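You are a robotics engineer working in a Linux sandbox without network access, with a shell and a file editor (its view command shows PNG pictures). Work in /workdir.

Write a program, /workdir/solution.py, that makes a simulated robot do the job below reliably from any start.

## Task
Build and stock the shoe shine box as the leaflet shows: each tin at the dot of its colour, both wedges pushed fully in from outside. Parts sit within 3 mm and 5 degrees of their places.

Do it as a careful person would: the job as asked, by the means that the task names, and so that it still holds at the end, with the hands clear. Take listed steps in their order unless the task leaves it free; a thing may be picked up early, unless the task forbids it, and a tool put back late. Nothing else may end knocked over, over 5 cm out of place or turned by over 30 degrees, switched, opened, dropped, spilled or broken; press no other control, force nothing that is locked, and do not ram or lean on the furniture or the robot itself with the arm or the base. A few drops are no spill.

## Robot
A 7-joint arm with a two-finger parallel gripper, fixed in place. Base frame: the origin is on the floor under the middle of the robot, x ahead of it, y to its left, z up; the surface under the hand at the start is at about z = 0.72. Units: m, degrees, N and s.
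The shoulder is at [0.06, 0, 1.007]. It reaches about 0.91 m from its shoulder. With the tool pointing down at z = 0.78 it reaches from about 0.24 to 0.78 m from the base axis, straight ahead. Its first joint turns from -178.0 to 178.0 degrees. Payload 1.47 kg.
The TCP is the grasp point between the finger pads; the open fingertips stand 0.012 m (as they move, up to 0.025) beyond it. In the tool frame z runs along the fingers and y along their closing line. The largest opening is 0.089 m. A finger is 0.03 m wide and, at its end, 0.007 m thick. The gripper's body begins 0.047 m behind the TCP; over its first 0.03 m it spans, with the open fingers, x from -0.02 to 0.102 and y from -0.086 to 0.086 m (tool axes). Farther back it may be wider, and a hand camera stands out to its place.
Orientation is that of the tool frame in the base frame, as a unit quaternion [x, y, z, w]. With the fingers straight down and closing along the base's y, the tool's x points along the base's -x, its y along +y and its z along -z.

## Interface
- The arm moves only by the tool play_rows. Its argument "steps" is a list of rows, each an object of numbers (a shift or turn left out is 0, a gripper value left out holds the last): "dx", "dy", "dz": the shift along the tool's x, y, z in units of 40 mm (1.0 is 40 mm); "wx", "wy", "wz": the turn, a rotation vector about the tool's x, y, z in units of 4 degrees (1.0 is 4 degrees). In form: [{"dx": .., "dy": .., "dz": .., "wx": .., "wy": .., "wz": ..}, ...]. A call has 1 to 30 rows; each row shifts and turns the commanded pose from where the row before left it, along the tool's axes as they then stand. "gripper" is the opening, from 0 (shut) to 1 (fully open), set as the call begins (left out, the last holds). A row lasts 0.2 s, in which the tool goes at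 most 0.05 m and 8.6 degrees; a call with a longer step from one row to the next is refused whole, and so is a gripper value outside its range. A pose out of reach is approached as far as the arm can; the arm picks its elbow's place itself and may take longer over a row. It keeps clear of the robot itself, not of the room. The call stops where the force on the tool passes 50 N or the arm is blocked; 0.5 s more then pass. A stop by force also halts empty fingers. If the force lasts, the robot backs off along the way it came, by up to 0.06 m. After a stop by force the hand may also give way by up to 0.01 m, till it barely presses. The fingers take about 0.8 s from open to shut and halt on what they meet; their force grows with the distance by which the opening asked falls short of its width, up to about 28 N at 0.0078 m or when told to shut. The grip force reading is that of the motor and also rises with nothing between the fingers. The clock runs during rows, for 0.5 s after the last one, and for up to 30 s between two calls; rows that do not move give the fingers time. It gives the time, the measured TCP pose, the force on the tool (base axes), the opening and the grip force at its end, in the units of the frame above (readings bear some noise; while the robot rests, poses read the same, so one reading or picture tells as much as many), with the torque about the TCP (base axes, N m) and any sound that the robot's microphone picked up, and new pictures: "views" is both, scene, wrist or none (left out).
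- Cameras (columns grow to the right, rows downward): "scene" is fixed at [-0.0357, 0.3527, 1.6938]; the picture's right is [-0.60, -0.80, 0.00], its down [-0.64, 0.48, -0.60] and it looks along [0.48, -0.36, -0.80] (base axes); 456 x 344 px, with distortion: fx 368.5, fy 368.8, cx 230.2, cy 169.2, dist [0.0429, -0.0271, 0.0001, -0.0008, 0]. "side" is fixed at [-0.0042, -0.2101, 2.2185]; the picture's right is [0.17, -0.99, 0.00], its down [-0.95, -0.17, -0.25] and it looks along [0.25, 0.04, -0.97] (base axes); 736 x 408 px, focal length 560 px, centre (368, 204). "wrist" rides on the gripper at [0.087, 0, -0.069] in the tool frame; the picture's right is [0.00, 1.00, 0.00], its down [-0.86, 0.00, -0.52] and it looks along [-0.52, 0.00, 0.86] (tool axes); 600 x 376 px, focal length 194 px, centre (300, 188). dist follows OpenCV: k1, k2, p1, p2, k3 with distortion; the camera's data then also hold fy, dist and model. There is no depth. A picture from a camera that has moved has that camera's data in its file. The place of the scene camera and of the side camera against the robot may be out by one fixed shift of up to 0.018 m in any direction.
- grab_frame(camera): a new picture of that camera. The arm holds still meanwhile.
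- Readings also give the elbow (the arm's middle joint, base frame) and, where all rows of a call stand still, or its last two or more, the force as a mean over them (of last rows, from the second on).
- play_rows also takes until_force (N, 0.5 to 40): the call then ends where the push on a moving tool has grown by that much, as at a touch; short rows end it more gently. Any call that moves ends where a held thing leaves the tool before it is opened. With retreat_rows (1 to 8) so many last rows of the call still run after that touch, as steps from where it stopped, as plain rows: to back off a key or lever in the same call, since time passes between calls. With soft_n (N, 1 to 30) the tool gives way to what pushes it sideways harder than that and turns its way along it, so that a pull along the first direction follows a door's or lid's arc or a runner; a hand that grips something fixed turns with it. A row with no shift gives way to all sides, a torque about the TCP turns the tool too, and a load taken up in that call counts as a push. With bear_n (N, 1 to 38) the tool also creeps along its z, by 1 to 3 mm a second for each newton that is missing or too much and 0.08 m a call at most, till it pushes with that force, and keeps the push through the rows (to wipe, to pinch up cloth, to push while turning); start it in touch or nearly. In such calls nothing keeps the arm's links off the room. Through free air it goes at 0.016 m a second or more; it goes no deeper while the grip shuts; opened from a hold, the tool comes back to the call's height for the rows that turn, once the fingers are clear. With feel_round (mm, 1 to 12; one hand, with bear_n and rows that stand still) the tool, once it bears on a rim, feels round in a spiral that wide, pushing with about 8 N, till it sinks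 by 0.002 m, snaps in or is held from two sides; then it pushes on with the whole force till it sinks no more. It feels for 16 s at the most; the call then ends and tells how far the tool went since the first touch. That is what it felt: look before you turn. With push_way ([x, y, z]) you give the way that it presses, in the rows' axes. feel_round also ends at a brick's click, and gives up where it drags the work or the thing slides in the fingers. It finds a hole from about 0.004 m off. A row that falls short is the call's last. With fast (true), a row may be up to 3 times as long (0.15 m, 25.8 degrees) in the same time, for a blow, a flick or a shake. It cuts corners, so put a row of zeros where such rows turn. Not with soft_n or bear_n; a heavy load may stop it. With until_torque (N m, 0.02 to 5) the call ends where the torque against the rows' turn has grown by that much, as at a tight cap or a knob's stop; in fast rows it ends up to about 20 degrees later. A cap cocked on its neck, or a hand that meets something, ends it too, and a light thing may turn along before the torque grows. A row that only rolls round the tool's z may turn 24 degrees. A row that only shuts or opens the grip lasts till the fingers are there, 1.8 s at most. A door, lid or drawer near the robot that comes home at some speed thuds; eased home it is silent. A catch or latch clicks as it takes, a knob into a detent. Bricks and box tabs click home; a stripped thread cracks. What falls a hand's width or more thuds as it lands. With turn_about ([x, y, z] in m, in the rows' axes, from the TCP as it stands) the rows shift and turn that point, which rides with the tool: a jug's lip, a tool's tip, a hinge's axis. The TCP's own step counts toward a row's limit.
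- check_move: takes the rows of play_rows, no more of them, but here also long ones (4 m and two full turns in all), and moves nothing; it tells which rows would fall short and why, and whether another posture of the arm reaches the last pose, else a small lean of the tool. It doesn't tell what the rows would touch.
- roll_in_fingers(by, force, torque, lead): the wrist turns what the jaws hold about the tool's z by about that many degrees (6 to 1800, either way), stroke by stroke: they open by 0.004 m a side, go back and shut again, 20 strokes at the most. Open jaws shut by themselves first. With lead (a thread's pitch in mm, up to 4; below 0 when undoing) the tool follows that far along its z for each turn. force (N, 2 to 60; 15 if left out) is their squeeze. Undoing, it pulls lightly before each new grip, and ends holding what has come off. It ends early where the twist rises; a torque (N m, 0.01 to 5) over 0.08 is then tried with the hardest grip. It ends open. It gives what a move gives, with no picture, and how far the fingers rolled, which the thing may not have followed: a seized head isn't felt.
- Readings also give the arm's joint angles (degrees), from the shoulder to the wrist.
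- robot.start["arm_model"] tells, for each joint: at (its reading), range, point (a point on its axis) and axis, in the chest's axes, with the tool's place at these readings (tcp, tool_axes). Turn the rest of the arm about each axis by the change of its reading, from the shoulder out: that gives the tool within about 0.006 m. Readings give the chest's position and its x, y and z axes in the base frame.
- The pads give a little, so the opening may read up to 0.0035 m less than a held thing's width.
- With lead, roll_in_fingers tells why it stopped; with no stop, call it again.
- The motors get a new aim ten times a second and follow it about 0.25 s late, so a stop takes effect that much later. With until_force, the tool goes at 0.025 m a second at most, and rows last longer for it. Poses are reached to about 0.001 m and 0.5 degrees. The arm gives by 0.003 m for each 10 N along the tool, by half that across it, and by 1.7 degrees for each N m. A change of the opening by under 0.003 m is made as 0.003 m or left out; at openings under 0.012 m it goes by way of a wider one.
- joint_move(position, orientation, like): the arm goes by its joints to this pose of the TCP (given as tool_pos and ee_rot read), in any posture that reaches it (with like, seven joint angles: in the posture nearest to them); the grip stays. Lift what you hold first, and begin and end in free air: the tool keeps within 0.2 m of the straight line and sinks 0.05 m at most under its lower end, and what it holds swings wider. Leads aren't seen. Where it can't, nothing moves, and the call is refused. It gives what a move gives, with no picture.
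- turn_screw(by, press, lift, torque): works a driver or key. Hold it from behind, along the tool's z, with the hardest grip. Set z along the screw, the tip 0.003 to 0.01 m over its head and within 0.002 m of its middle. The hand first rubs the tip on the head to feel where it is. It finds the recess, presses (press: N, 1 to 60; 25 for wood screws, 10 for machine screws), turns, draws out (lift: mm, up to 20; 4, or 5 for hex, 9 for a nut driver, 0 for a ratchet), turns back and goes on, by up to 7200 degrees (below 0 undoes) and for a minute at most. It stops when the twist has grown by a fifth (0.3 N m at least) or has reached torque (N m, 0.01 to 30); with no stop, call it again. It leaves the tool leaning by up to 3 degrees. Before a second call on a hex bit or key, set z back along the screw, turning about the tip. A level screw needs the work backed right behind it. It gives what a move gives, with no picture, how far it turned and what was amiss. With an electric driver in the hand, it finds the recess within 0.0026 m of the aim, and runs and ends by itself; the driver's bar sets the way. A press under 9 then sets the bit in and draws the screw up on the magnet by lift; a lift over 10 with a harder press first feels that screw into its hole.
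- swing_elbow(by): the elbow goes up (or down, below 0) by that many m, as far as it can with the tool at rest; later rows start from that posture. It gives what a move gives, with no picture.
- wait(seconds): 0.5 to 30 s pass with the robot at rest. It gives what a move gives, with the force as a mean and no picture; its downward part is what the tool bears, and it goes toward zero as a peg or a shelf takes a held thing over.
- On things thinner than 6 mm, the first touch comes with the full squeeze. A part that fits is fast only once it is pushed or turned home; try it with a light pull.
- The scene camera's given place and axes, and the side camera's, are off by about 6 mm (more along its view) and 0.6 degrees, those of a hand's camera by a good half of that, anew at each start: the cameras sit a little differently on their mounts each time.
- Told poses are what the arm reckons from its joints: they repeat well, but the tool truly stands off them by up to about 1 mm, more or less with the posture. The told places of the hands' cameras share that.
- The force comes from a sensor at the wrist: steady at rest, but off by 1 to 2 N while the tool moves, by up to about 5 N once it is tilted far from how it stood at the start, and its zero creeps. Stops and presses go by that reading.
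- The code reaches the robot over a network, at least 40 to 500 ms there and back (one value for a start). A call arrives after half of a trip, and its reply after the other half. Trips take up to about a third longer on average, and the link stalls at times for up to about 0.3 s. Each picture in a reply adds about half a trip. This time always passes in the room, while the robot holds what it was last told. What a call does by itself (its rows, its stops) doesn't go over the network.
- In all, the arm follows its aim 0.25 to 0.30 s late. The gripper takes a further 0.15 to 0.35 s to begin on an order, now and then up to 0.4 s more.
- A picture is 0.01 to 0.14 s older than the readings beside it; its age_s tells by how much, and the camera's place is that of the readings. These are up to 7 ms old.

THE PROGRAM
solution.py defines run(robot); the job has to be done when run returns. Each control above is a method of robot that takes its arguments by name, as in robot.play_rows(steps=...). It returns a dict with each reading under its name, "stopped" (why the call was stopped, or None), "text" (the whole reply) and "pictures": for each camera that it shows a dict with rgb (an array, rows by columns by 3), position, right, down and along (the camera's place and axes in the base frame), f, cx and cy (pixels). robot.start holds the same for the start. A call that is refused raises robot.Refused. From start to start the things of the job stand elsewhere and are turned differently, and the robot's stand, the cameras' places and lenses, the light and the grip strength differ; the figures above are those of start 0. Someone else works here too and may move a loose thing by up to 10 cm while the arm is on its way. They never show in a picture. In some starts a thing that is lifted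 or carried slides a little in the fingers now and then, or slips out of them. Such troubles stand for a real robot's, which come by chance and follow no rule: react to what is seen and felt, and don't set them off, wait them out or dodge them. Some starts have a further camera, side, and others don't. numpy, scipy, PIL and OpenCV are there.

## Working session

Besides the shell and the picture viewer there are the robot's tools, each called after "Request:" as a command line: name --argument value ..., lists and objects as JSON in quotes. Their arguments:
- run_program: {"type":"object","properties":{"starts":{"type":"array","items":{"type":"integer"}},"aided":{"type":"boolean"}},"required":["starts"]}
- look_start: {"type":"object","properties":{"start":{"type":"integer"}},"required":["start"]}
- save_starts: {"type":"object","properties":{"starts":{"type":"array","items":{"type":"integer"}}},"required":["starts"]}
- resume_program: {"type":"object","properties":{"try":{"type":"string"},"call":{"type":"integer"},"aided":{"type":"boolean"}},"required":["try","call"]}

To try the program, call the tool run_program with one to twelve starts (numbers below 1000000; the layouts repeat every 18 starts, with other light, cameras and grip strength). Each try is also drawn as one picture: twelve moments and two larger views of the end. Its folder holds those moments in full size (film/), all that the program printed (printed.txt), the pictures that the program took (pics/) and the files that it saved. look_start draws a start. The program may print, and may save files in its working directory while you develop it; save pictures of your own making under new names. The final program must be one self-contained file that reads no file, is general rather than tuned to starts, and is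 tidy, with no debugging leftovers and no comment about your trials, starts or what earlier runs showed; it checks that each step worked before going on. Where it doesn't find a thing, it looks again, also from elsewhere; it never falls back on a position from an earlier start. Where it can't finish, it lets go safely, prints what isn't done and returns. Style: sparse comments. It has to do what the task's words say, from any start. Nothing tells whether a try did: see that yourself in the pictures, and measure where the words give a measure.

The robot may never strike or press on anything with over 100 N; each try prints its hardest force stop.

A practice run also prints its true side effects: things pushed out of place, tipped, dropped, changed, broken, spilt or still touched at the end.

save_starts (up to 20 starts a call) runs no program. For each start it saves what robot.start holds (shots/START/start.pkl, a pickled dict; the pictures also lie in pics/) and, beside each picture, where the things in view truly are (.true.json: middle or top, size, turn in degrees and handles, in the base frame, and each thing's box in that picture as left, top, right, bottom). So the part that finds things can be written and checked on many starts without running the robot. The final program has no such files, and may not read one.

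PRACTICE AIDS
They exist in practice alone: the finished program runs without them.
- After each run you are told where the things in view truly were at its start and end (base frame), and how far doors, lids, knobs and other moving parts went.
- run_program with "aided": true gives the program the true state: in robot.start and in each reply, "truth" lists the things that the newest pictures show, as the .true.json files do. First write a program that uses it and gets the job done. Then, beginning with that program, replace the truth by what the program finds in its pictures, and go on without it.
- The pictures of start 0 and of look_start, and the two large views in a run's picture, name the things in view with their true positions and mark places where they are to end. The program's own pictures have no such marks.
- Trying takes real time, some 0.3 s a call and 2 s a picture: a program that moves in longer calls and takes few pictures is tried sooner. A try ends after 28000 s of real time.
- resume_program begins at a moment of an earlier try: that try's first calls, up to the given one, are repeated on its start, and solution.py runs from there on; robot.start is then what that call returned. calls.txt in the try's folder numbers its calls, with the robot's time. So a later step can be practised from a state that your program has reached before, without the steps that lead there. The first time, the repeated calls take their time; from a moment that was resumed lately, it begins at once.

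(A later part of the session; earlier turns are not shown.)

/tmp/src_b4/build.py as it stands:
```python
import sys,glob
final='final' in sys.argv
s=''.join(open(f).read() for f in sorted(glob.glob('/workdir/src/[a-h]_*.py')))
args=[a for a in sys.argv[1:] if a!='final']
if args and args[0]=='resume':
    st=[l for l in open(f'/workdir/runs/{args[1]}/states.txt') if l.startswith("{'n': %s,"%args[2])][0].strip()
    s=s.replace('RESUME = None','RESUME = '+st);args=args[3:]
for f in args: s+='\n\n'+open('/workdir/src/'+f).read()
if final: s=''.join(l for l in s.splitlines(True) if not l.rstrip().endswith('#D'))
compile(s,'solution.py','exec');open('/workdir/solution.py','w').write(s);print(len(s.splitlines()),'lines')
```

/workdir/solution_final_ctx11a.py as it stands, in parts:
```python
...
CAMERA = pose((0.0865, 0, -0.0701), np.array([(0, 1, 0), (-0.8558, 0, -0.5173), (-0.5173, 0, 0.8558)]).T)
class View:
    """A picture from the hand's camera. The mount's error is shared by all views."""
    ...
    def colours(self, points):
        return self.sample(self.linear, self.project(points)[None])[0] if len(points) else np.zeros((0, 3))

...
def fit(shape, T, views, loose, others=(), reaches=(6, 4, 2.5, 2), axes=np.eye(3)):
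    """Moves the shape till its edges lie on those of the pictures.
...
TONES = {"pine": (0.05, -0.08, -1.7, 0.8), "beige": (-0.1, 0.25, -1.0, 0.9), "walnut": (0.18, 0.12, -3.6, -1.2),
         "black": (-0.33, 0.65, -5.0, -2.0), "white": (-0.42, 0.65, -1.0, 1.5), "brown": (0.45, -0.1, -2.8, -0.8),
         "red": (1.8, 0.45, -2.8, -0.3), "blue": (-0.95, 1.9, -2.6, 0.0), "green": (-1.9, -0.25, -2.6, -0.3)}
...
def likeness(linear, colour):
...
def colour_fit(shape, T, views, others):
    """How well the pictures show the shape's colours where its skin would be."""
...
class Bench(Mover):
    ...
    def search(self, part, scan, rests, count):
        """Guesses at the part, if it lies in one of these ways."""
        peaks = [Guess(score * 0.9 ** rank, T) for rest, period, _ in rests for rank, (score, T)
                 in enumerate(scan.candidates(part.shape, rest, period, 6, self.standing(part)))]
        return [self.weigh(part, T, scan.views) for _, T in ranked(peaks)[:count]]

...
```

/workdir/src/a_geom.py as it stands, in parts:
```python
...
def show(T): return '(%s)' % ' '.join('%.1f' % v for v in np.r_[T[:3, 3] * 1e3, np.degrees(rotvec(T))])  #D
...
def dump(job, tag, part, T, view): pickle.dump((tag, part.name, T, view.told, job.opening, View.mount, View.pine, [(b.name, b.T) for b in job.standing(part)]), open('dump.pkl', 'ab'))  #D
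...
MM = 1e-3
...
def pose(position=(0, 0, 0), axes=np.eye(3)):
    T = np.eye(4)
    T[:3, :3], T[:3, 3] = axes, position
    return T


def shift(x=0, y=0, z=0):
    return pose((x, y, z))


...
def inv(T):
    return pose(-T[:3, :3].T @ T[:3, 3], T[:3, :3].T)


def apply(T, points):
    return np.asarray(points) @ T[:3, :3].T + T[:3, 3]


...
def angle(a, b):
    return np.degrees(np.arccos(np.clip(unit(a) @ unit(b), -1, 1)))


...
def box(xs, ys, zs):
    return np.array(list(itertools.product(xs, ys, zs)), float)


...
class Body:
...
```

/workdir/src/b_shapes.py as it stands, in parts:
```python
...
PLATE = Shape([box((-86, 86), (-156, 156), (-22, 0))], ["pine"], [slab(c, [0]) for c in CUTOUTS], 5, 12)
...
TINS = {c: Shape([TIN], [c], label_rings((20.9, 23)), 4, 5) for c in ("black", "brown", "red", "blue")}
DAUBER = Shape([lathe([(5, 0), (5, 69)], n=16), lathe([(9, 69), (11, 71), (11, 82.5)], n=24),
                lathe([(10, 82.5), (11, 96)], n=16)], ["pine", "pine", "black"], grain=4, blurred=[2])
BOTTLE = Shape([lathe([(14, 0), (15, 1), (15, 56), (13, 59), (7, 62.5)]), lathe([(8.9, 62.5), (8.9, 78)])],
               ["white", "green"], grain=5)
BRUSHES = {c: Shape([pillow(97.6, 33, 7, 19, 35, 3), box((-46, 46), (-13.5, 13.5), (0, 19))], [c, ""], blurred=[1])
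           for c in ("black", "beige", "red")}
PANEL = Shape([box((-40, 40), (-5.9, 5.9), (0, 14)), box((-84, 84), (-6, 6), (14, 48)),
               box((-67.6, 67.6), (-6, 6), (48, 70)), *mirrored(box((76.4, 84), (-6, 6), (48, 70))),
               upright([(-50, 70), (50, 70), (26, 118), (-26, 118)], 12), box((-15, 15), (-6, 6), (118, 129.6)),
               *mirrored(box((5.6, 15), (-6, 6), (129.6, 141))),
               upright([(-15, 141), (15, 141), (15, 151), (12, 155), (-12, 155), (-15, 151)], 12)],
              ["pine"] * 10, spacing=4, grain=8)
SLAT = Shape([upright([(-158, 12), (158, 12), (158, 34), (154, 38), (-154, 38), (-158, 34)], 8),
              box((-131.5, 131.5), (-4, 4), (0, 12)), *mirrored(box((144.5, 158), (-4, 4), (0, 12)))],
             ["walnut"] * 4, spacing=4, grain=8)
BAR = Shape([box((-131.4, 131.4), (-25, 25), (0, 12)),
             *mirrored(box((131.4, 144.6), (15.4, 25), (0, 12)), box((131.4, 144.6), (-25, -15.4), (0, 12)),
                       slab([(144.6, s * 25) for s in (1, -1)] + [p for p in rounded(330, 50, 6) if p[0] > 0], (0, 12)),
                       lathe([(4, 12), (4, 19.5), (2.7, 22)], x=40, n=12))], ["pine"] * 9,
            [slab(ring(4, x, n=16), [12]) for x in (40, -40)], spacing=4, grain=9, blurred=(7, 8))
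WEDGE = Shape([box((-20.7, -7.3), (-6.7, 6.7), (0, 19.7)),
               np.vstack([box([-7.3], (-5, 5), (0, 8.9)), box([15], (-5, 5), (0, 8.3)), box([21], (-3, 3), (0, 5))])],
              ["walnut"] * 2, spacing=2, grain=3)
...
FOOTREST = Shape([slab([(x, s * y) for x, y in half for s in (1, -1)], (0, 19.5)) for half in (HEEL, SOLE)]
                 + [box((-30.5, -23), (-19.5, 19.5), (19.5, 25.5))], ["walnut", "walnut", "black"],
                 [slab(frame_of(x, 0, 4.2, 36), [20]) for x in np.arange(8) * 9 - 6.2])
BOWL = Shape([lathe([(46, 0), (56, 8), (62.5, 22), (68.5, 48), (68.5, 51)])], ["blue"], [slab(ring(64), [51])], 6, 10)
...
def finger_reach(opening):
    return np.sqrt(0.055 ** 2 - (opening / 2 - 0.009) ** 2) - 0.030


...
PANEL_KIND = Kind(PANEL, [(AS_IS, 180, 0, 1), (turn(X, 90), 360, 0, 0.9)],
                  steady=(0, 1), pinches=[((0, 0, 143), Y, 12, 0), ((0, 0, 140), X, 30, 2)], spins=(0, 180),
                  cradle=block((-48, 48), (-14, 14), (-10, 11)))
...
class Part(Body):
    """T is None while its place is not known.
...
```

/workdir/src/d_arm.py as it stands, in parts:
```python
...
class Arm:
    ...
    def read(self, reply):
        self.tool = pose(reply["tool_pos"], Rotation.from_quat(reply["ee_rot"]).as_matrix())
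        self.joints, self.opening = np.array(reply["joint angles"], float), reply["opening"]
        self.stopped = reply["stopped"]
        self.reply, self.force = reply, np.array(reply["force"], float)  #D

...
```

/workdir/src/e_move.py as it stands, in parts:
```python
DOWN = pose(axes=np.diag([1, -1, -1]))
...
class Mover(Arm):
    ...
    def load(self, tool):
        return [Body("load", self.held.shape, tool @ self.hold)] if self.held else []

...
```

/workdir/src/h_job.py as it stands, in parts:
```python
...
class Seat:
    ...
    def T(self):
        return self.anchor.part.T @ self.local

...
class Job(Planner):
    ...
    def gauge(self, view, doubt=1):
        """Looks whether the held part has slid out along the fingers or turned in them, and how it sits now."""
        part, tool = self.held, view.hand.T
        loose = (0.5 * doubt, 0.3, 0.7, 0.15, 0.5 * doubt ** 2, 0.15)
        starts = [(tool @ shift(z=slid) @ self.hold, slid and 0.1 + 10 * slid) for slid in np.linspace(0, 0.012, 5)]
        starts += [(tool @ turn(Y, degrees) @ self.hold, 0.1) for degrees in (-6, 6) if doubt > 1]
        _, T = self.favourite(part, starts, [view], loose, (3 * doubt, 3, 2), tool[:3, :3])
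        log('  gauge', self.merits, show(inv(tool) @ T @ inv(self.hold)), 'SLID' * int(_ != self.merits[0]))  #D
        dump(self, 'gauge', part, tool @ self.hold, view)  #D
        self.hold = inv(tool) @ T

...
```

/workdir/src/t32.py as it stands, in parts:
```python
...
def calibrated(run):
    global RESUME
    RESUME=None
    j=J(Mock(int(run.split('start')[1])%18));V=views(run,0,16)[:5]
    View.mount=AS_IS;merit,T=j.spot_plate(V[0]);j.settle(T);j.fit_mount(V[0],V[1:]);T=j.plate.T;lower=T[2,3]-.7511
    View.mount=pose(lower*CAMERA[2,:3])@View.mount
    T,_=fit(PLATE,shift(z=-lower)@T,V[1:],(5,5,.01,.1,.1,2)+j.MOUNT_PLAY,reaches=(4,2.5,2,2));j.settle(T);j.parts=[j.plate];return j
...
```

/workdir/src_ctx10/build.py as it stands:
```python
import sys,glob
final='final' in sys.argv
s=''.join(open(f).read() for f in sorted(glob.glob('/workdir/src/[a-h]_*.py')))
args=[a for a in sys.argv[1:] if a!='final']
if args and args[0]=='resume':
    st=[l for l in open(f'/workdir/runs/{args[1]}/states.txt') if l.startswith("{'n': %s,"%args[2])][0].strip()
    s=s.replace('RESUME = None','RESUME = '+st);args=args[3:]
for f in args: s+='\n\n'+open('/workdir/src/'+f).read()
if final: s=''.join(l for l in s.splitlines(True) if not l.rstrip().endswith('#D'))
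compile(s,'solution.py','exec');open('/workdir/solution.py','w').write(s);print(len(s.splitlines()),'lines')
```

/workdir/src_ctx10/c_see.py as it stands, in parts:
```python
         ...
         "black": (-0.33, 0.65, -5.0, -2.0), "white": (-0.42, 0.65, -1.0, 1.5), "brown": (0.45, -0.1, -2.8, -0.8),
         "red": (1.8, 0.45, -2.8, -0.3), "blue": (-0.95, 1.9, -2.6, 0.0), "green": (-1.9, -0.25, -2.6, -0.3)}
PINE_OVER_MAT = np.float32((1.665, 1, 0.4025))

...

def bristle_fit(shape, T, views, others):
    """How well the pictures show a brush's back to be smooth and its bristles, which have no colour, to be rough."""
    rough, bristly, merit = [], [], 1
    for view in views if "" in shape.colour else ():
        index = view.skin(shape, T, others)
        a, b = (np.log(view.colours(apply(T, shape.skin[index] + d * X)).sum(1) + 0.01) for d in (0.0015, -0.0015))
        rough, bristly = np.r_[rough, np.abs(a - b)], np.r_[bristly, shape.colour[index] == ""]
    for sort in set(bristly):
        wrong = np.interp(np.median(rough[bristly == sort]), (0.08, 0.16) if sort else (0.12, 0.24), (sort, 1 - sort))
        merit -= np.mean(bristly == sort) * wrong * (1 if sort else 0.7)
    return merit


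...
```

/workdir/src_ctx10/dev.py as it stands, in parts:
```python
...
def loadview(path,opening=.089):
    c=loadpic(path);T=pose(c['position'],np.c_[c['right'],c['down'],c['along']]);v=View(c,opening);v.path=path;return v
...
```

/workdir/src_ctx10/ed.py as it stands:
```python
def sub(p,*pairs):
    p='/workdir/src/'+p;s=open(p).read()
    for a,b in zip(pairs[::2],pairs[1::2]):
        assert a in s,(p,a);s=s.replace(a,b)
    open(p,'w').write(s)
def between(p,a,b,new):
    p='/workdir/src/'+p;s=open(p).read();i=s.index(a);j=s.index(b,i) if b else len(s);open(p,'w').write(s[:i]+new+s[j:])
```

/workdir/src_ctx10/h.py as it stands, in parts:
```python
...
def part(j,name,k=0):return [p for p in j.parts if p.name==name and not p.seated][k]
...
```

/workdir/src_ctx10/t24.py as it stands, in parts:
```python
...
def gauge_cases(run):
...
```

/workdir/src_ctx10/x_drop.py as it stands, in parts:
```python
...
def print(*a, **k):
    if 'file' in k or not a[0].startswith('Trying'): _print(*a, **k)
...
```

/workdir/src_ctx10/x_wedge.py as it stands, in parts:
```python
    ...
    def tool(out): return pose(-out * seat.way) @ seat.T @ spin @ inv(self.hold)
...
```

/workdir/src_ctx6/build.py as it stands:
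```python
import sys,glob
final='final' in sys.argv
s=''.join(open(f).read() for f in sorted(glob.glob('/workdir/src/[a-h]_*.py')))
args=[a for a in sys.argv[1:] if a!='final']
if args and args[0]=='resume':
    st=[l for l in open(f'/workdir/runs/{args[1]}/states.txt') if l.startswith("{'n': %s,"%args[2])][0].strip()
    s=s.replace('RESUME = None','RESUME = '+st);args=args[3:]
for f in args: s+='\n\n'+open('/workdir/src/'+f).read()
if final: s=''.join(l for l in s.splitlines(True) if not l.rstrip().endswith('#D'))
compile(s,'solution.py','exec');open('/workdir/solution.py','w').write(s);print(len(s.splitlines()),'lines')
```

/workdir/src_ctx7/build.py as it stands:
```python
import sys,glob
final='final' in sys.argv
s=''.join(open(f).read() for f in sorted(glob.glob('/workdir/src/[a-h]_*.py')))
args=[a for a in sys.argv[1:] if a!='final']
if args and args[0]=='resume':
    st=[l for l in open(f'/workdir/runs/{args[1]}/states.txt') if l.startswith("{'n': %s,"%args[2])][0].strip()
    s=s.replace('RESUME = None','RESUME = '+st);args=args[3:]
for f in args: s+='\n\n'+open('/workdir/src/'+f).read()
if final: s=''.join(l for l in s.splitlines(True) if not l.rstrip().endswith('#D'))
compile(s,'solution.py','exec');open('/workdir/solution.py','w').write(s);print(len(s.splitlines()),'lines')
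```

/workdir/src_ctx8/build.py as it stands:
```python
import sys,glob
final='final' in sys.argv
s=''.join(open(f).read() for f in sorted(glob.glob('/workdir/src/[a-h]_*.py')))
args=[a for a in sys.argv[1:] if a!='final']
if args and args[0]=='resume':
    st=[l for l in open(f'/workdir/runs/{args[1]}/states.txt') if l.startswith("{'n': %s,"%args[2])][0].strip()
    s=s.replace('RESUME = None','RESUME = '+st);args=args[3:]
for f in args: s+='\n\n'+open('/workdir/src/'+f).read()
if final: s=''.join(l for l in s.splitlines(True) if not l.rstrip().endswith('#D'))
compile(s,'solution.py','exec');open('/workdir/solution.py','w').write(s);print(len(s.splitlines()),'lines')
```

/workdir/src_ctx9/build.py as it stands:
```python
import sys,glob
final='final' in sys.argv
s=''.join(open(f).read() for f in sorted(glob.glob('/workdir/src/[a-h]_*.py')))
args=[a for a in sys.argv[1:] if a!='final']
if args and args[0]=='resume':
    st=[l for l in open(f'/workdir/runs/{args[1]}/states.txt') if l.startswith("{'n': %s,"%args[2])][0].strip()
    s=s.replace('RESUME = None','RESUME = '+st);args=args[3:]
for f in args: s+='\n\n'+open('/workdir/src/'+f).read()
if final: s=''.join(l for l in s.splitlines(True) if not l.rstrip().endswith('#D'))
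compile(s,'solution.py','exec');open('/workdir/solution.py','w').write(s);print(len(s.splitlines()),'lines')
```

```bash
cd /workdir && export OMP_NUM_THREADS=1 OPENBLAS_NUM_THREADS=1 && cat > src/t33.py <<'E'
# colour of the panel's top between the fingers, per slide
exec(open('/workdir/src/t32.py').read().split("if __name__")[0])
TONES['shade']=(0.05,-0.08,-3.2,0.8)
hold0=inv(shift(0,0,.129+finger_reach(.012))@DOWN)
PTS=MM*box(np.linspace(-11,11,12),(-2,0,2),[155])
def prof(v,hold,S=np.arange(0,.022,.003)):
    return np.array([likeness(v.colours(apply(v.hand.T@shift(z=s)@hold,PTS)),'shade').mean() for s in S])
f=lambda a:' '.join('%3d'%(100*x) for x in a)
if __name__=='__main__':
    for run,ns in (('027_start167',(350,353,417,483,501,504)),('027_start172',(427,430,493,571,588,591))):
        j=calibrated(run)
        for n in ns:print(run[-3:],n,f(prof(loadview(f'/workdir/runs/{run}/pics/{n}_wrist.png',.012),hold0)))
    exec(open('/workdir/src/t24.py').read().split("if __name__")[0]);TONES['shade']=(0.05,-0.08,-3.2,0.8)
    C=[]
    for d in sorted(glob.glob('/workdir/runs/01[6-9]*/dump.pkl')+glob.glob('/workdir/runs/02[0-5]*/dump.pkl')):
        run=d.split('/')[-2]
        for c in gauge_cases(run):
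            if c['name']=='end panel':
                if c['k']==0:hold=CAMERA@inv(c['told'])@c['T']
                c['hold']=hold;del c['hand'];C.append(c)
    pickle.dump(C,open('/workdir/v/panels.pkl','wb'));print(len(C))
E
time python src/t33.py 2>&1 | grep -v "^plate\|^mount"
```

```text
167 350  20  30  41  53  65  76  85  89
167 353  11  19  31  46  59  71  79  83
167 417  10  19  33  44  56  70  80  86
167 483   1  11  19  32  45  60  69  81
167 501  88  88  90  91  85  80  76  72
167 504  91  90  91  91  85  79  74  69
172 427  18  26  36  46  59  73  84  84
172 430  15  23  34  46  61  73  84  82
172 493  13  21  33  47  61  77  85  82
172 571   8  19  32  48  63  74  81  84
172 588  73  88  89  90  91  92  86  85
172 591  70  88  87  88  90  91  83  79
Traceback (most recent call last):
  File "/workdir/src/t33.py", line 13, in <module>
    exec(open('/workdir/src/t24.py').read().split("if __name__")[0]);TONES['shade']=(0.05,-0.08,-3.2,0.8)
    ~~~~^^^^^^^^^^^^^^^^^^^^^^^^^^^^^^^^^^^^^^^^^^^^^^^^^^^^^^^^^^^^
  File "<string>", line 2
    exec(open('/workdir/src/t11.py').read().split("
                                                  ^
SyntaxError: unterminated string literal (detected at line 2)
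real	0m7.429s
user	0m7.166s
sys	0m0.175s
```

```bash
cd /workdir && export OMP_NUM_THREADS=1 OPENBLAS_NUM_THREADS=1 && sed -i "s|exec(open('/workdir/src/t24.py').read().split(\"if __name__\")\[0\]);TONES|exec(open('/workdir/src/t24.py').read().rsplit(\"if __name__\",1)[0]);TONES|" src/t33.py && time python src/t33.py 2>&1 | tail -3
```

```text
172 588  73  88  89  90  91  92  86  85
172 591  70  88  87  88  90  91  83  79
283
real	1m44.085s
user	1m14.555s
sys	0m3.584s
```

```bash
cd /workdir && export OMP_NUM_THREADS=1 OPENBLAS_NUM_THREADS=1 && cat > src/t34.py <<'E'
exec(open('/workdir/src/t33.py').read().rsplit("if __name__",1)[0])
SH={'top bar':BAR,'slat':SLAT,'end panel':PANEL,'footrest':FOOTREST,'bowl':BOWL,'bottle':BOTTLE,'dauber':DAUBER,'wedge':WEDGE,'base plate':PLATE}
SH.update({c+' tin':s for c,s in TINS.items()});SH.update({c+' brush':s for c,s in BRUSHES.items()})
C=pickle.load(open('/workdir/v/panels.pkl','rb'));k=int(sys.argv[1]);R=[]
for i,c in list(enumerate(C))[k::2]:
    View.mount,View.pine=c['mount'],c['pine'];v=loadview(c['path'],.012);v.told=c['told'];v.hand.T=tool=c['told']@inv(CAMERA);o=[Body(n,SH[n],t) for n,t in c['others']]
    F=[]
    for s in np.arange(0,.022,.003):
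        T,q=fit(PANEL,tool@shift(z=s)@c['hold'],[v],(.25,.3,.7,.15,.125,.15),o,(1.5,3,2),tool[:3,:3]);F.append((q*min(1,colour_fit(PANEL,T,[v],o)/.33),(inv(tool)@T@inv(c['hold']))[2,3]))
    R.append((i,np.array(F),prof(v,c['hold'])))
pickle.dump(R,open(f'/workdir/v/p{k}.pkl','wb'))
E
(timeout 550 python src/t34.py 0 & timeout 550 python src/t34.py 1; wait); cat > src/t35.py <<'E'
import pickle,numpy as np
C=pickle.load(open('/workdir/v/panels.pkl','rb'));R=sorted(pickle.load(open('/workdir/v/p0.pkl','rb'))+pickle.load(open('/workdir/v/p1.pkl','rb')),key=lambda r:r[0])
S=np.arange(0,.022,.003);H=(S>0)*(.1+10*S);f=lambda a:' '.join('%2d'%(100*x) for x in a);n=0
for i,F,P in R:
    c=C[i];old=np.argmax((F[:,0]-H)[:5]);new=np.argmax(F[:,0]-H+.6*P)
    if old or new or P[0]<.65:n+=1;print(c['run'],c['k'],'E',f(F[:,0]),'C',f(P),'old %.1f new %.1f'%(1e3*F[old,1],1e3*F[new,1]),len(c['pecks']),(c['pecks'] or [''])[-1][-16:], 'tilt',round(np.degrees(np.arccos(-c['hold'][2,2]))))
print(n,len(R))
E
python src/t35.py
```

```text
Traceback (most recent call last):
  File "/workdir/src/t34.py", line 1, in <module>
    exec(open('/workdir/src/t33.py').read().rsplit("if __name__",1)[0])
    ~~~~^^^^^^^^^^^^^^^^^^^^^^^^^^^^^^^^^^^^^^^^^^^^^^^^^^^^^^^^^^^^^^^
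  File "<string>", line 13
    exec(open('/workdir/src/t24.py').read().rsplit("
                                                   ^
SyntaxError: unterminated string literal (detected at line 13)
Traceback (most recent call last):
  File "/workdir/src/t34.py", line 1, in <module>
    exec(open('/workdir/src/t33.py').read().rsplit("if __name__",1)[0])
    ~~~~^^^^^^^^^^^^^^^^^^^^^^^^^^^^^^^^^^^^^^^^^^^^^^^^^^^^^^^^^^^^^^^
  File "<string>", line 13
    exec(open('/workdir/src/t24.py').read().rsplit("
                                                   ^
SyntaxError: unterminated string literal (detected at line 13)
Traceback (most recent call last):
  File "/workdir/src/t35.py", line 2, in <module>
    C=pickle.load(open('/workdir/v/panels.pkl','rb'));R=sorted(pickle.load(open('/workdir/v/p0.pkl','rb'))+pickle.load(open('/workdir/v/p1.pkl','rb')),key=lambda r:r[0])
                                                                           ~~~~^^^^^^^^^^^^^^^^^^^^^^^^^^
FileNotFoundError: [Errno 2] No such file or directory: '/workdir/v/p0.pkl'
```

```bash
cd /workdir && export OMP_NUM_THREADS=1 OPENBLAS_NUM_THREADS=1 && sed -i "1s|.*|exec(open('/workdir/src/t33.py').read().split('\\\\nif __name__')[0])|" src/t34.py && head -1 src/t34.py && (timeout 550 python src/t34.py 0 & timeout 550 python src/t34.py 1; wait); python src/t35.py
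```

```text
exec(open('/workdir/src/t33.py').read().split('\nif __name__')[0])
/workdir/src/t35.py:6: RuntimeWarning: invalid value encountered in arccos
  if old or new or P[0]<.65:n+=1;print(c['run'],c['k'],'E',f(F[:,0]),'C',f(P),'old %.1f new %.1f'%(1e3*F[old,1],1e3*F[new,1]),len(c['pecks']),(c['pecks'] or [''])[-1][-16:], 'tilt',round(np.degrees(np.arccos(-c['hold'][2,2]))))
Traceback (most recent call last):
  File "/workdir/src/t35.py", line 6, in <module>
    if old or new or P[0]<.65:n+=1;print(c['run'],c['k'],'E',f(F[:,0]),'C',f(P),'old %.1f new %.1f'%(1e3*F[old,1],1e3*F[new,1]),len(c['pecks']),(c['pecks'] or [''])[-1][-16:], 'tilt',round(np.degrees(np.arccos(-c['hold'][2,2]))))
                                                                                                                                                                                       ~~~~~^^^^^^^^^^^^^^^^^^^^^^^^^^^^^^^^^^^^^^^^
ValueError: cannot convert float NaN to integer
```

```bash
cd /workdir && sed -i "s/np.arccos(-c\['hold'\]\[2,2\])/np.arccos(min(1,-c['hold'][2,2]))/" src/t35.py && python src/t35.py
```

```text
016_start63 1 E 61 47 46 52 42 42 45 43 C 64 70 74 76 71 60 56 48 old 0.0 new 0.0 1 .17  0.33 -0.35] tilt 0
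016_start63 1 E 41 49 46 39 48 41 44 46 C 58 71 80 82 86 82 79 75 old 0.1 new 2.8 1 .48 -0.21  3.7 ] tilt 0
017_start73 0 E 33 15 35 14 15 12 10  3 C 41 51 31  2  0  0  0  0 old 0.1 new 0.1 0  tilt 90
017_start73 0 E 20 29 42 36 18 18 16 17 C 80 77 70 65 69 73 68 64 old 7.1 new 7.1 21 .69 -2.15 -3.02] tilt 45
017_start73 1 E 21 27 42 41 25 20 16 17 C 80 78 76 74 81 80 75 75 old 7.4 new 7.4 21 .69 -2.15 -3.02] tilt 45
017_start82 0 E 43 50 50 59 53 56 57 56 C 15 25 37 52 65 78 78 86 old 0.1 new 15.0 1 .12  0.83  4.62] tilt 0
017_start82 1 E 44 44 43 45 44 42 38 37 C 13 21 34 46 61 76 76 82 old 0.1 new 14.9 1 .12  0.83  4.62] tilt 0
017_start86 2 E 30 40 30 36 44 32 29 35 C 77 84 88 89 84 75 63 56 old 0.0 new 3.5 20 .82  0.18  9.37] tilt 0
017_start89 1 E 75 63 46 40 34 38 41 41 C 63 73 81 81 81 75 70 64 old -0.2 new -0.2 1 .78 -0.02  0.29] tilt 15
019_start98 3 E 21 22 20 25 23 22 23 28 C  6 13 24 34 47 58 70 77 old 0.0 new 21.0 0  tilt 0
019_start98 0 E 37 44 54 46 48 49 53 64 C 90 89 86 82 70 63 55 49 old 6.2 new 0.1 1 .67  0.68 -4.86] tilt 0
020_start108 0 E 28 27 29 34 29 29 28 28 C 54 57 58 58 52 47 40 35 old 0.0 new 0.0 1 0.14 -7.31] free tilt 0
020_start108 1 E 37 32 30 30 37 33 31 32 C 59 58 58 57 51 44 37 31 old -0.1 new -0.1 1 0.14 -7.31] free tilt 0
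020_start108 0 E 31 27  9  6  4  4  3  4 C 48 18 32 35 36 36 34 25 old -0.2 new -0.2 1 .08 -0.55  0.15] tilt 30
020_start108 1 E 29 25 12  5  4  5  4  4 C 50  6 17 20 23 23 23 17 old -0.1 new -0.1 1 .08 -0.55  0.15] tilt 30
020_start109 0 E 51 60 61 65 55 46 30 29 C 62 66 67 66 55 47 41 37 old 0.3 new 0.3 1 .01 -0.   -0.49] tilt 0
020_start109 1 E 42 28 28 36 28 27 30 31 C 61 65 64 62 52 44 37 32 old 0.3 new 0.3 1 .01 -0.   -0.49] tilt 0
020_start110 2 E 23 29 23 31 30 24 24 25 C 67 77 86 86 81 71 61 52 old 0.1 new 9.1 5 [0.84 2.24 8.12] tilt 0
020_start110 1 E 20 21 21 26 28 22 21 23 C 58 69 79 84 80 75 66 57 old 0.1 new 9.2 1 .87 -0.16 -0.  ] tilt 0
021_start122 0 E 49 57 48 57 68 54 57 62 C 63 77 84 82 87 80 80 77 old 0.1 new 11.8 1 .3  -0.59  3.87] tilt 0
021_start122 1 E 49 46 28 30 41 29 35 42 C 63 77 83 81 84 77 73 71 old -0.3 new -0.3 1 .3  -0.59  3.87] tilt 0
022_start130 0 E 29 28 31 37 34 40 35 38 C  1  9  8 13 24 31 45 58 old 0.0 new 20.9 40 3  -0.68 20.48]  tilt 0
022_start130 1 E 38 31 31 35 28 35 28 28 C  0  8  9 15 28 36 49 63 old 0.1 new 0.1 40 3  -0.68 20.48]  tilt 0
022_start130 2 E 37 34 31 33 27 31 25 28 C  0  5  7 15 22 34 48 58 old 0.0 new 0.0 20 3  -0.68 20.48]  tilt 0
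022_start130 3 E 27 27 28 31 29 31 34 33 C  3  7 16 24 33 47 58 69 old 0.0 new 21.0 0  tilt 0
022_start134 1 E 43 32 44 60 43 43 48 46 C 87 88 88 90 85 77 73 68 old 0.0 new 9.2 1 .51 -0.62 -0.99] tilt 1
025_start161 1 E 72 40 43 30 33 36 29 35 C 64 69 75 73 72 69 67 61 old -0.7 new -0.7 1 .48  0.11  0.65] tilt 15
27 283
```

```bash
cd /workdir && export OMP_NUM_THREADS=1 OPENBLAS_NUM_THREADS=1 && cat > src/t36.py <<'E'
exec(open('/workdir/src/t33.py').read().split('\nif __name__')[0])
import re
C=pickle.load(open('/workdir/v/panels.pkl','rb'));S=np.arange(0,.028,.003);groups=[]
for c in C:
    if c['k']==0:groups.append([])
    groups[-1].append(c)
err=[]
for g in groups:
    if angle(g[0]['hold'][:3,2],-Z)>20:continue
    true=np.nan;tot=0;last=[c for c in g if c['pecks']]
    if last:
        tot=sum(float(re.search(r'\(([^)]*)\)',c['line']).group(1).split()[2]) for c in last)
        z=float(re.findall(r'\[([^\]]*)\]',last[-1]['pecks'][-1])[-1].split()[2]);true=tot+z
    for c in g:
        View.mount,View.pine=c['mount'],c['pine'];v=loadview(c['path'],.012);v.told=c['told'];v.hand.T=c['told']@inv(CAMERA)
        P=prof(v,c['hold'],S);est=[1e3*S[np.argmax(P>=t*P.max())] for t in (.7,.75,.8,.85)];err.append(np.array(est)-true)
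        if max(est)>0 or abs(true)>2 or P.max()<.6:print(c['run'],c['k'],f(P),'est',*map(int,est),'true %.1f'%true,'gauged %.1f'%tot,len(c['pecks']),'tilt',round(angle(c['hold'][:3,2],-Z)))
print(len(err))
E
python src/t36.py
```

```text
016_start63 1  64  70  74  76  71  60  56  48  41  35 est 0 0 0 3 true -0.3 gauged 0.0 1 tilt 0
016_start63 0  79  85  89  90  86  84  76  75  70  68 est 0 0 0 0 true 4.1 gauged 0.4 1 tilt 0
016_start63 1  58  71  80  82  86  82  79  75  72  65 est 3 3 3 6 true 4.1 gauged 0.4 1 tilt 0
017_start82 0  15  25  37  52  65  78  78  86  89  85 est 12 15 15 15 true 14.0 gauged 9.4 1 tilt 0
017_start82 1  13  21  34  46  61  76  76  82  88  80 est 12 15 15 15 true 14.0 gauged 9.4 1 tilt 0
017_start86 0  82  85  83  84  75  63  61  50  43  35 est 0 0 0 0 true 9.7 gauged 0.3 40 tilt 0
017_start86 1  82  86  82  82  75  61  60  47  43  34 est 0 0 0 0 true 9.7 gauged 0.3 40 tilt 0
017_start86 2  77  84  88  89  84  75  63  56  45  39 est 0 0 0 0 true 9.7 gauged 0.3 20 tilt 0
017_start86 3  82  85  88  87  85  77  69  57  49  44 est 0 0 0 0 true 9.7 gauged 0.3 0 tilt 0
017_start89 0  71  77  84  85  84  80  76  72  67  64 est 0 0 0 3 true 0.1 gauged -0.2 1 tilt 15
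017_start89 1  63  73  81  81  81  75  70  64  59  55 est 0 0 3 3 true 0.1 gauged -0.2 1 tilt 15
018_start104 0  87  88  88  82  73  66  56  51  42  36 est 0 0 0 0 true 2.0 gauged 8.5 1 tilt 0
018_start104 1  89  90  89  81  73  65  55  48  40  34 est 0 0 0 0 true 2.0 gauged 8.5 1 tilt 0
019_start102 1  69  76  82  77  77  73  67  60  54  53 est 0 0 0 3 true 0.0 gauged -0.2 2 tilt 15
019_start98 0  83  83  85  83  75  72  63  56  49  44 est 0 0 0 0 true 21.4 gauged -0.1 40 tilt 0
019_start98 1  85  85  87  82  76  72  64  56  49  44 est 0 0 0 0 true 21.4 gauged -0.1 40 tilt 0
019_start98 2  77  82  86  82  83  76  69  63  53  47 est 0 0 0 0 true 21.4 gauged -0.1 20 tilt 0
019_start98 3   6  13  24  34  47  58  70  77  83  84 est 15 18 18 21 true 21.4 gauged -0.1 0 tilt 0
020_start108 0  54  57  58  58  52  47  40  35  32  29 est 0 0 0 0 true 2.1 gauged 9.4 1 tilt 0
020_start108 1  59  58  58  57  51  44  37  31  27  24 est 0 0 0 0 true 2.1 gauged 9.4 1 tilt 0
020_start110 0  80  86  86  81  73  66  55  49  39  34 est 0 0 0 0 true 8.9 gauged 0.7 14 tilt 0
020_start110 1  86  88  87  82  73  66  55  48  37  32 est 0 0 0 0 true 8.9 gauged 0.7 14 tilt 0
020_start110 2  71  75  81  84  79  70  62  52  42  34 est 0 0 0 3 true 8.9 gauged 0.7 8 tilt 0
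020_start110 3  90  90  88  83  74  63  55  43  36  28 est 0 0 0 0 true 8.9 gauged 0.7 0 tilt 0
020_start110 0  86  87  88  81  71  64  55  46  37  31 est 0 0 0 0 true 8.2 gauged -0.4 11 tilt 0
020_start110 1  88  88  88  82  71  64  56  46  38  31 est 0 0 0 0 true 8.2 gauged -0.4 11 tilt 0
020_start110 2  85  87  90  86  81  72  63  54  44  36 est 0 0 0 0 true 8.2 gauged -0.4 5 tilt 0
020_start110 3  89  90  90  86  79  67  59  47  40  27 est 0 0 0 0 true 8.2 gauged -0.4 0 tilt 0
020_start110 0  85  78  70  61  56  46  36  29  22  22 est 0 0 0 0 true 9.6 gauged 12.7 6 tilt 0
020_start110 1  86  79  71  61  55  46  35  29  22  22 est 0 0 0 0 true 9.6 gauged 12.7 6 tilt 0
020_start110 2  81  77  67  61  55  45  38  30  22  22 est 0 0 0 0 true 9.6 gauged 12.7 1 tilt 0
020_start110 0  86  90  88  84  76  69  57  50  41  35 est 0 0 0 0 true 8.3 gauged 0.2 11 tilt 0
020_start110 1  87  90  88  83  74  67  54  47  38  32 est 0 0 0 0 true 8.3 gauged 0.2 11 tilt 0
020_start110 2  67  77  86  86  81  71  61  52  42  33 est 0 0 3 3 true 8.3 gauged 0.2 5 tilt 0
020_start110 3  91  93  91  84  78  68  57  48  37  28 est 0 0 0 0 true 8.3 gauged 0.2 0 tilt 0
020_start110 0  71  79  84  84  81  75  68  58  50  39 est 0 0 0 0 true 12.3 gauged 12.3 1 tilt 0
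020_start110 1  58  69  79  84  80  75  66  57  48  37 est 3 3 3 6 true 12.3 gauged 12.3 1 tilt 0
020_start121 1  71  79  84  88  82  73  75  68  70  63 est 0 0 0 3 true -0.4 gauged 0.2 4 tilt 0
021_start122 0  63  77  84  82  87  80  80  77  78  72 est 0 3 3 3 true 3.7 gauged -0.2 1 tilt 0
021_start122 1  63  77  83  81  84  77  73  71  68  61 est 0 3 3 3 true 3.7 gauged -0.2 1 tilt 0
022_start130 0   1   9   8  13  24  31  45  58  62  69 est 21 21 21 24 true 20.7 gauged 0.2 40 tilt 0
022_start130 1   0   8   9  15  28  36  49  63  66  72 est 21 21 21 21 true 20.7 gauged 0.2 40 tilt 0
022_start130 2   0   5   7  15  22  34  48  58  65  72 est 21 21 21 24 true 20.7 gauged 0.2 20 tilt 0
022_start130 3   3   7  16  24  33  47  58  69  74  78 est 18 21 21 21 true 20.7 gauged 0.2 0 tilt 0
277
```

```bash
cd /workdir && export OMP_NUM_THREADS=1 OPENBLAS_NUM_THREADS=1 && grep -n "TONES" src/[a-h]_*.py; cat > src/t37.py <<'E'
exec(open('/workdir/src/t24.py').read().split('\nif __name__')[0])
import re
k=int(sys.argv[1]);t0=time.time();n=0
for d in sorted(glob.glob('/workdir/runs/01[89]*/dump.pkl')+glob.glob('/workdir/runs/02[1-5]*/dump.pkl'))[::-1][k::2]:
    run=d.split('/')[-2];ops=[];f=open(d,'rb')
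    while True:
        try:r=pickle.load(f)
        except EOFError:break
        if r[0]=='gauge':ops.append(r[4])
    for c,op in zip(gauge_cases(run),ops):
        M=np.array(re.search(r'\[([^\]]*)\]',c['line']).group(1).split(),float)[:5];best=(M-np.array([0,.13,.16,.19,.22])).max()
        if c['name']=='end panel' or best>.6:continue
        View.mount,View.pine=c['mount'],c['pine'];v=loadview(c['path'],op);v.told=c['told'];v.hand.T=tool=c['told']@inv(CAMERA);o=[Body(a,SH[a],t) for a,t in c['others']];sh=SH[c['name']];F=[]
        for s in (.015,.018,.021):
            T,q=fit(sh,pose(s*tool[:3,2])@c['T'],[v],(.5,.3,.7,.15,.5,.15),o,(3,3,2),tool[:3,:3]);F.append(q*min(1,colour_fit(sh,T,[v],o)/.33))
        n+=1;new=(np.array(F)-(.25,.28,.31)).max()
        if new>best-.1:print(run,c['name'],c['k'],M,np.round(F,2),'WINS'*int(new>best),len(c['pecks']),(c['pecks'] or [''])[-1][-16:],flush=True)
    if time.time()-t0>400:break
print(n)
E
(timeout 550 python src/t37.py 0 & timeout 550 python src/t37.py 1; wait)
```

```text
src/c_see.py:140:TONES = {"pine": (0.05, -0.08, -1.7, 0.8), "beige": (-0.1, 0.25, -1.0, 0.9), "walnut": (0.18, 0.12, -3.6, -1.2),
src/c_see.py:148:    red, blue, darkest, lightest = TONES[colour]
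021_start125 slat 0 [0.53 0.47 0.68 0.65 0.79] [0.77 0.75 0.71]  1 .6  -0.39 -3.63]
019_start106 bottle 0 [0.03 0.04 0.03 0.05 0.02] [0.4  0.42 0.29] WINS 21 .14  0.85 -6.21]
019_start106 bottle 1 [0.02 0.04 0.03 0.03 0.04] [0.39 0.47 0.27] WINS 21 .14  0.85 -6.21]
019_start105 slat 0 [0.59 0.65 0.68 0.73 0.79] [0.8  0.64 0.53]  1 0.07 -7.93] free
184
220
```

```bash
cd /workdir && export OMP_NUM_THREADS=1 OPENBLAS_NUM_THREADS=1 && sed -n 139,144p src/c_see.py && sed -n '/^def bristle_fit/,/^def best_views/p' src/c_see.py && python - <<'E'
exec(open('/workdir/src/ed.py').read())
sub('c_see.py','''"green": (-1.9, -0.25, -2.6, -0.3)}
''','''"green": (-1.9, -0.25, -2.6, -0.3),
         "shaded pine": (0.05, -0.08, -3.2, 0.8)}
''','''def bristle_fit(''','''def panel_slide(view, hold):
    """How far a panel that hangs upright has slid out along the fingers, told by where its top looks like pine."""
    slides, top = np.arange(0, 0.028, 0.003), MM * box(range(-11, 12, 2), (-2, 0, 2), [155])
    seen = [view.colours(apply(view.hand.T @ shift(z=slid) @ hold, top)) for slid in slides]
    shown = likeness(np.array(seen), "shaded pine").mean(1)
    return slides[np.argmax(shown > max(0.4, 0.75 * shown.max()))]


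def bristle_fit(''')
sub('h_job.py','''        part, tool = self.held, view.hand.T
        loose = (0.5 * doubt, 0.3, 0.7, 0.15, 0.5 * doubt ** 2, 0.15)
        starts = [(tool @ shift(z=slid) @ self.hold, slid and 0.1 + 10 * slid) for slid in np.linspace(0, 0.012, 5)]
''','''        part, tool, slides = self.held, view.hand.T, np.linspace(0, 0.012, 5)
        if part.kind is PANEL_KIND and angle(self.hold[:3, 2], -Z) < 20:
            self.hold, slides = shift(z=panel_slide(view, self.hold)) @ self.hold, [0]
        loose = (0.5 * doubt, 0.3, 0.7, 0.15, 0.5 * doubt ** 2, 0.15)
        starts = [(tool @ shift(z=slid) @ self.hold, slid and 0.1 + 10 * slid) for slid in slides]
''')
E
cat > src/t38.py <<'E'
exec(open('/workdir/src/t32.py').read().split('\nif __name__')[0])
hold0=inv(shift(0,0,.129+finger_reach(.012))@DOWN);log=lambda *a,**k:None
for run,groups in (('027_start167',((350,353,417,483),(501,504))),('027_start172',((427,430,493,571),(588,591)))):
    j=calibrated(run);j.held=Part('end panel',PANEL_KIND)
    for ns in groups:
        j.hold=hold0
        for n,d in zip(ns,(.5,.5,2.5,3)):
            v=loadview(f'/workdir/runs/{run}/pics/{n}_wrist.png',.012);j.tool=v.hand.T;Job.gauge(j,v,d);print(run,n,show(j.hold@inv(hold0)))
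E
python src/t38.py
```

```text
# Hues and the span of brightness, as logarithms against the plate's pine.
TONES = {"pine": (0.05, -0.08, -1.7, 0.8), "beige": (-0.1, 0.25, -1.0, 0.9), "walnut": (0.18, 0.12, -3.6, -1.2),
         "black": (-0.33, 0.65, -5.0, -2.0), "white": (-0.42, 0.65, -1.0, 1.5), "brown": (0.45, -0.1, -2.8, -0.8),
         "red": (1.8, 0.45, -2.8, -0.3), "blue": (-0.95, 1.9, -2.6, 0.0), "green": (-1.9, -0.25, -2.6, -0.3)}
PINE_OVER_MAT = np.float32((1.665, 1, 0.4025))

def bristle_fit(shape, T, views, others):
    """How well the pictures show a brush's back to be smooth and its bristles, which have no colour, to be rough."""
    rough, bristly, merit = [], [], 1
    for view in views if "" in shape.colour else ():
        index = view.skin(shape, T, others)
        a, b = (np.log(view.colours(apply(T, shape.skin[index] + d * X)).sum(1) + 0.01) for d in (0.0015, -0.0015))
        rough, bristly = np.r_[rough, np.abs(a - b)], np.r_[bristly, shape.colour[index] == ""]
    for sort in set(bristly):
        wrong = np.interp(np.median(rough[bristly == sort]), (0.08, 0.16) if sort else (0.12, 0.24), (sort, 1 - sort))
        merit -= np.mean(bristly == sort) * wrong * (1 if sort else 0.7)
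    return merit


def label_votes(T, views, others):
    """How many points on the front of a tin at T show the label's pale ring; those that show none count against it."""
    rings, votes = apply(T, MM * label_rings(range(18, 26))), 0
    for view in views:
        if unit(T[:3, 3] - view.eye) @ T[:3, 1] > 0.3:
            green = np.log(view.sample(view.linear, view.project(rings))[..., 1] + 0.01)
            ridge = green[2:-1].max(0) - np.maximum(green[:3].min(0), green[-2:].min(0))
            votes += np.where(ridge > 0.4, 1, -0.2)[view.shows(rings[4], others)].sum()
    return votes


def best_views(shape, T, views, others):
027_start167 350 (0.0 0.4 14.9 0.0 0.0 0.1)
027_start167 353 (-0.1 0.4 14.9 -0.0 -0.0 0.1)
027_start167 417 (0.2 0.1 14.9 -0.0 0.5 0.1)
027_start167 483 (0.4 0.1 17.9 -0.0 0.3 0.1)
027_start167 501 (0.2 0.2 -0.2 0.0 0.1 0.0)
027_start167 504 (0.4 0.3 -0.4 -0.0 0.1 0.1)
027_start172 427 (-0.0 -0.1 15.2 -0.0 -0.0 -0.0)
027_start172 430 (-0.1 -0.2 15.2 -0.0 -0.0 -0.0)
027_start172 493 (-0.1 -0.3 15.3 0.1 -0.6 -0.1)
027_start172 571 (-0.4 -0.2 15.3 0.1 -2.1 -0.1)
027_start172 588 (-0.0 0.0 -0.0 0.0 -0.0 -0.0)
027_start172 591 (-0.1 -0.0 -0.1 0.0 0.0 -0.0)
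```

```bash
cd /workdir && export OMP_NUM_THREADS=1 OPENBLAS_NUM_THREADS=1 && python src/build.py final && awk 'length>120' solution.py; cp solution.py solution_028.py
```

```text
1940 lines
```

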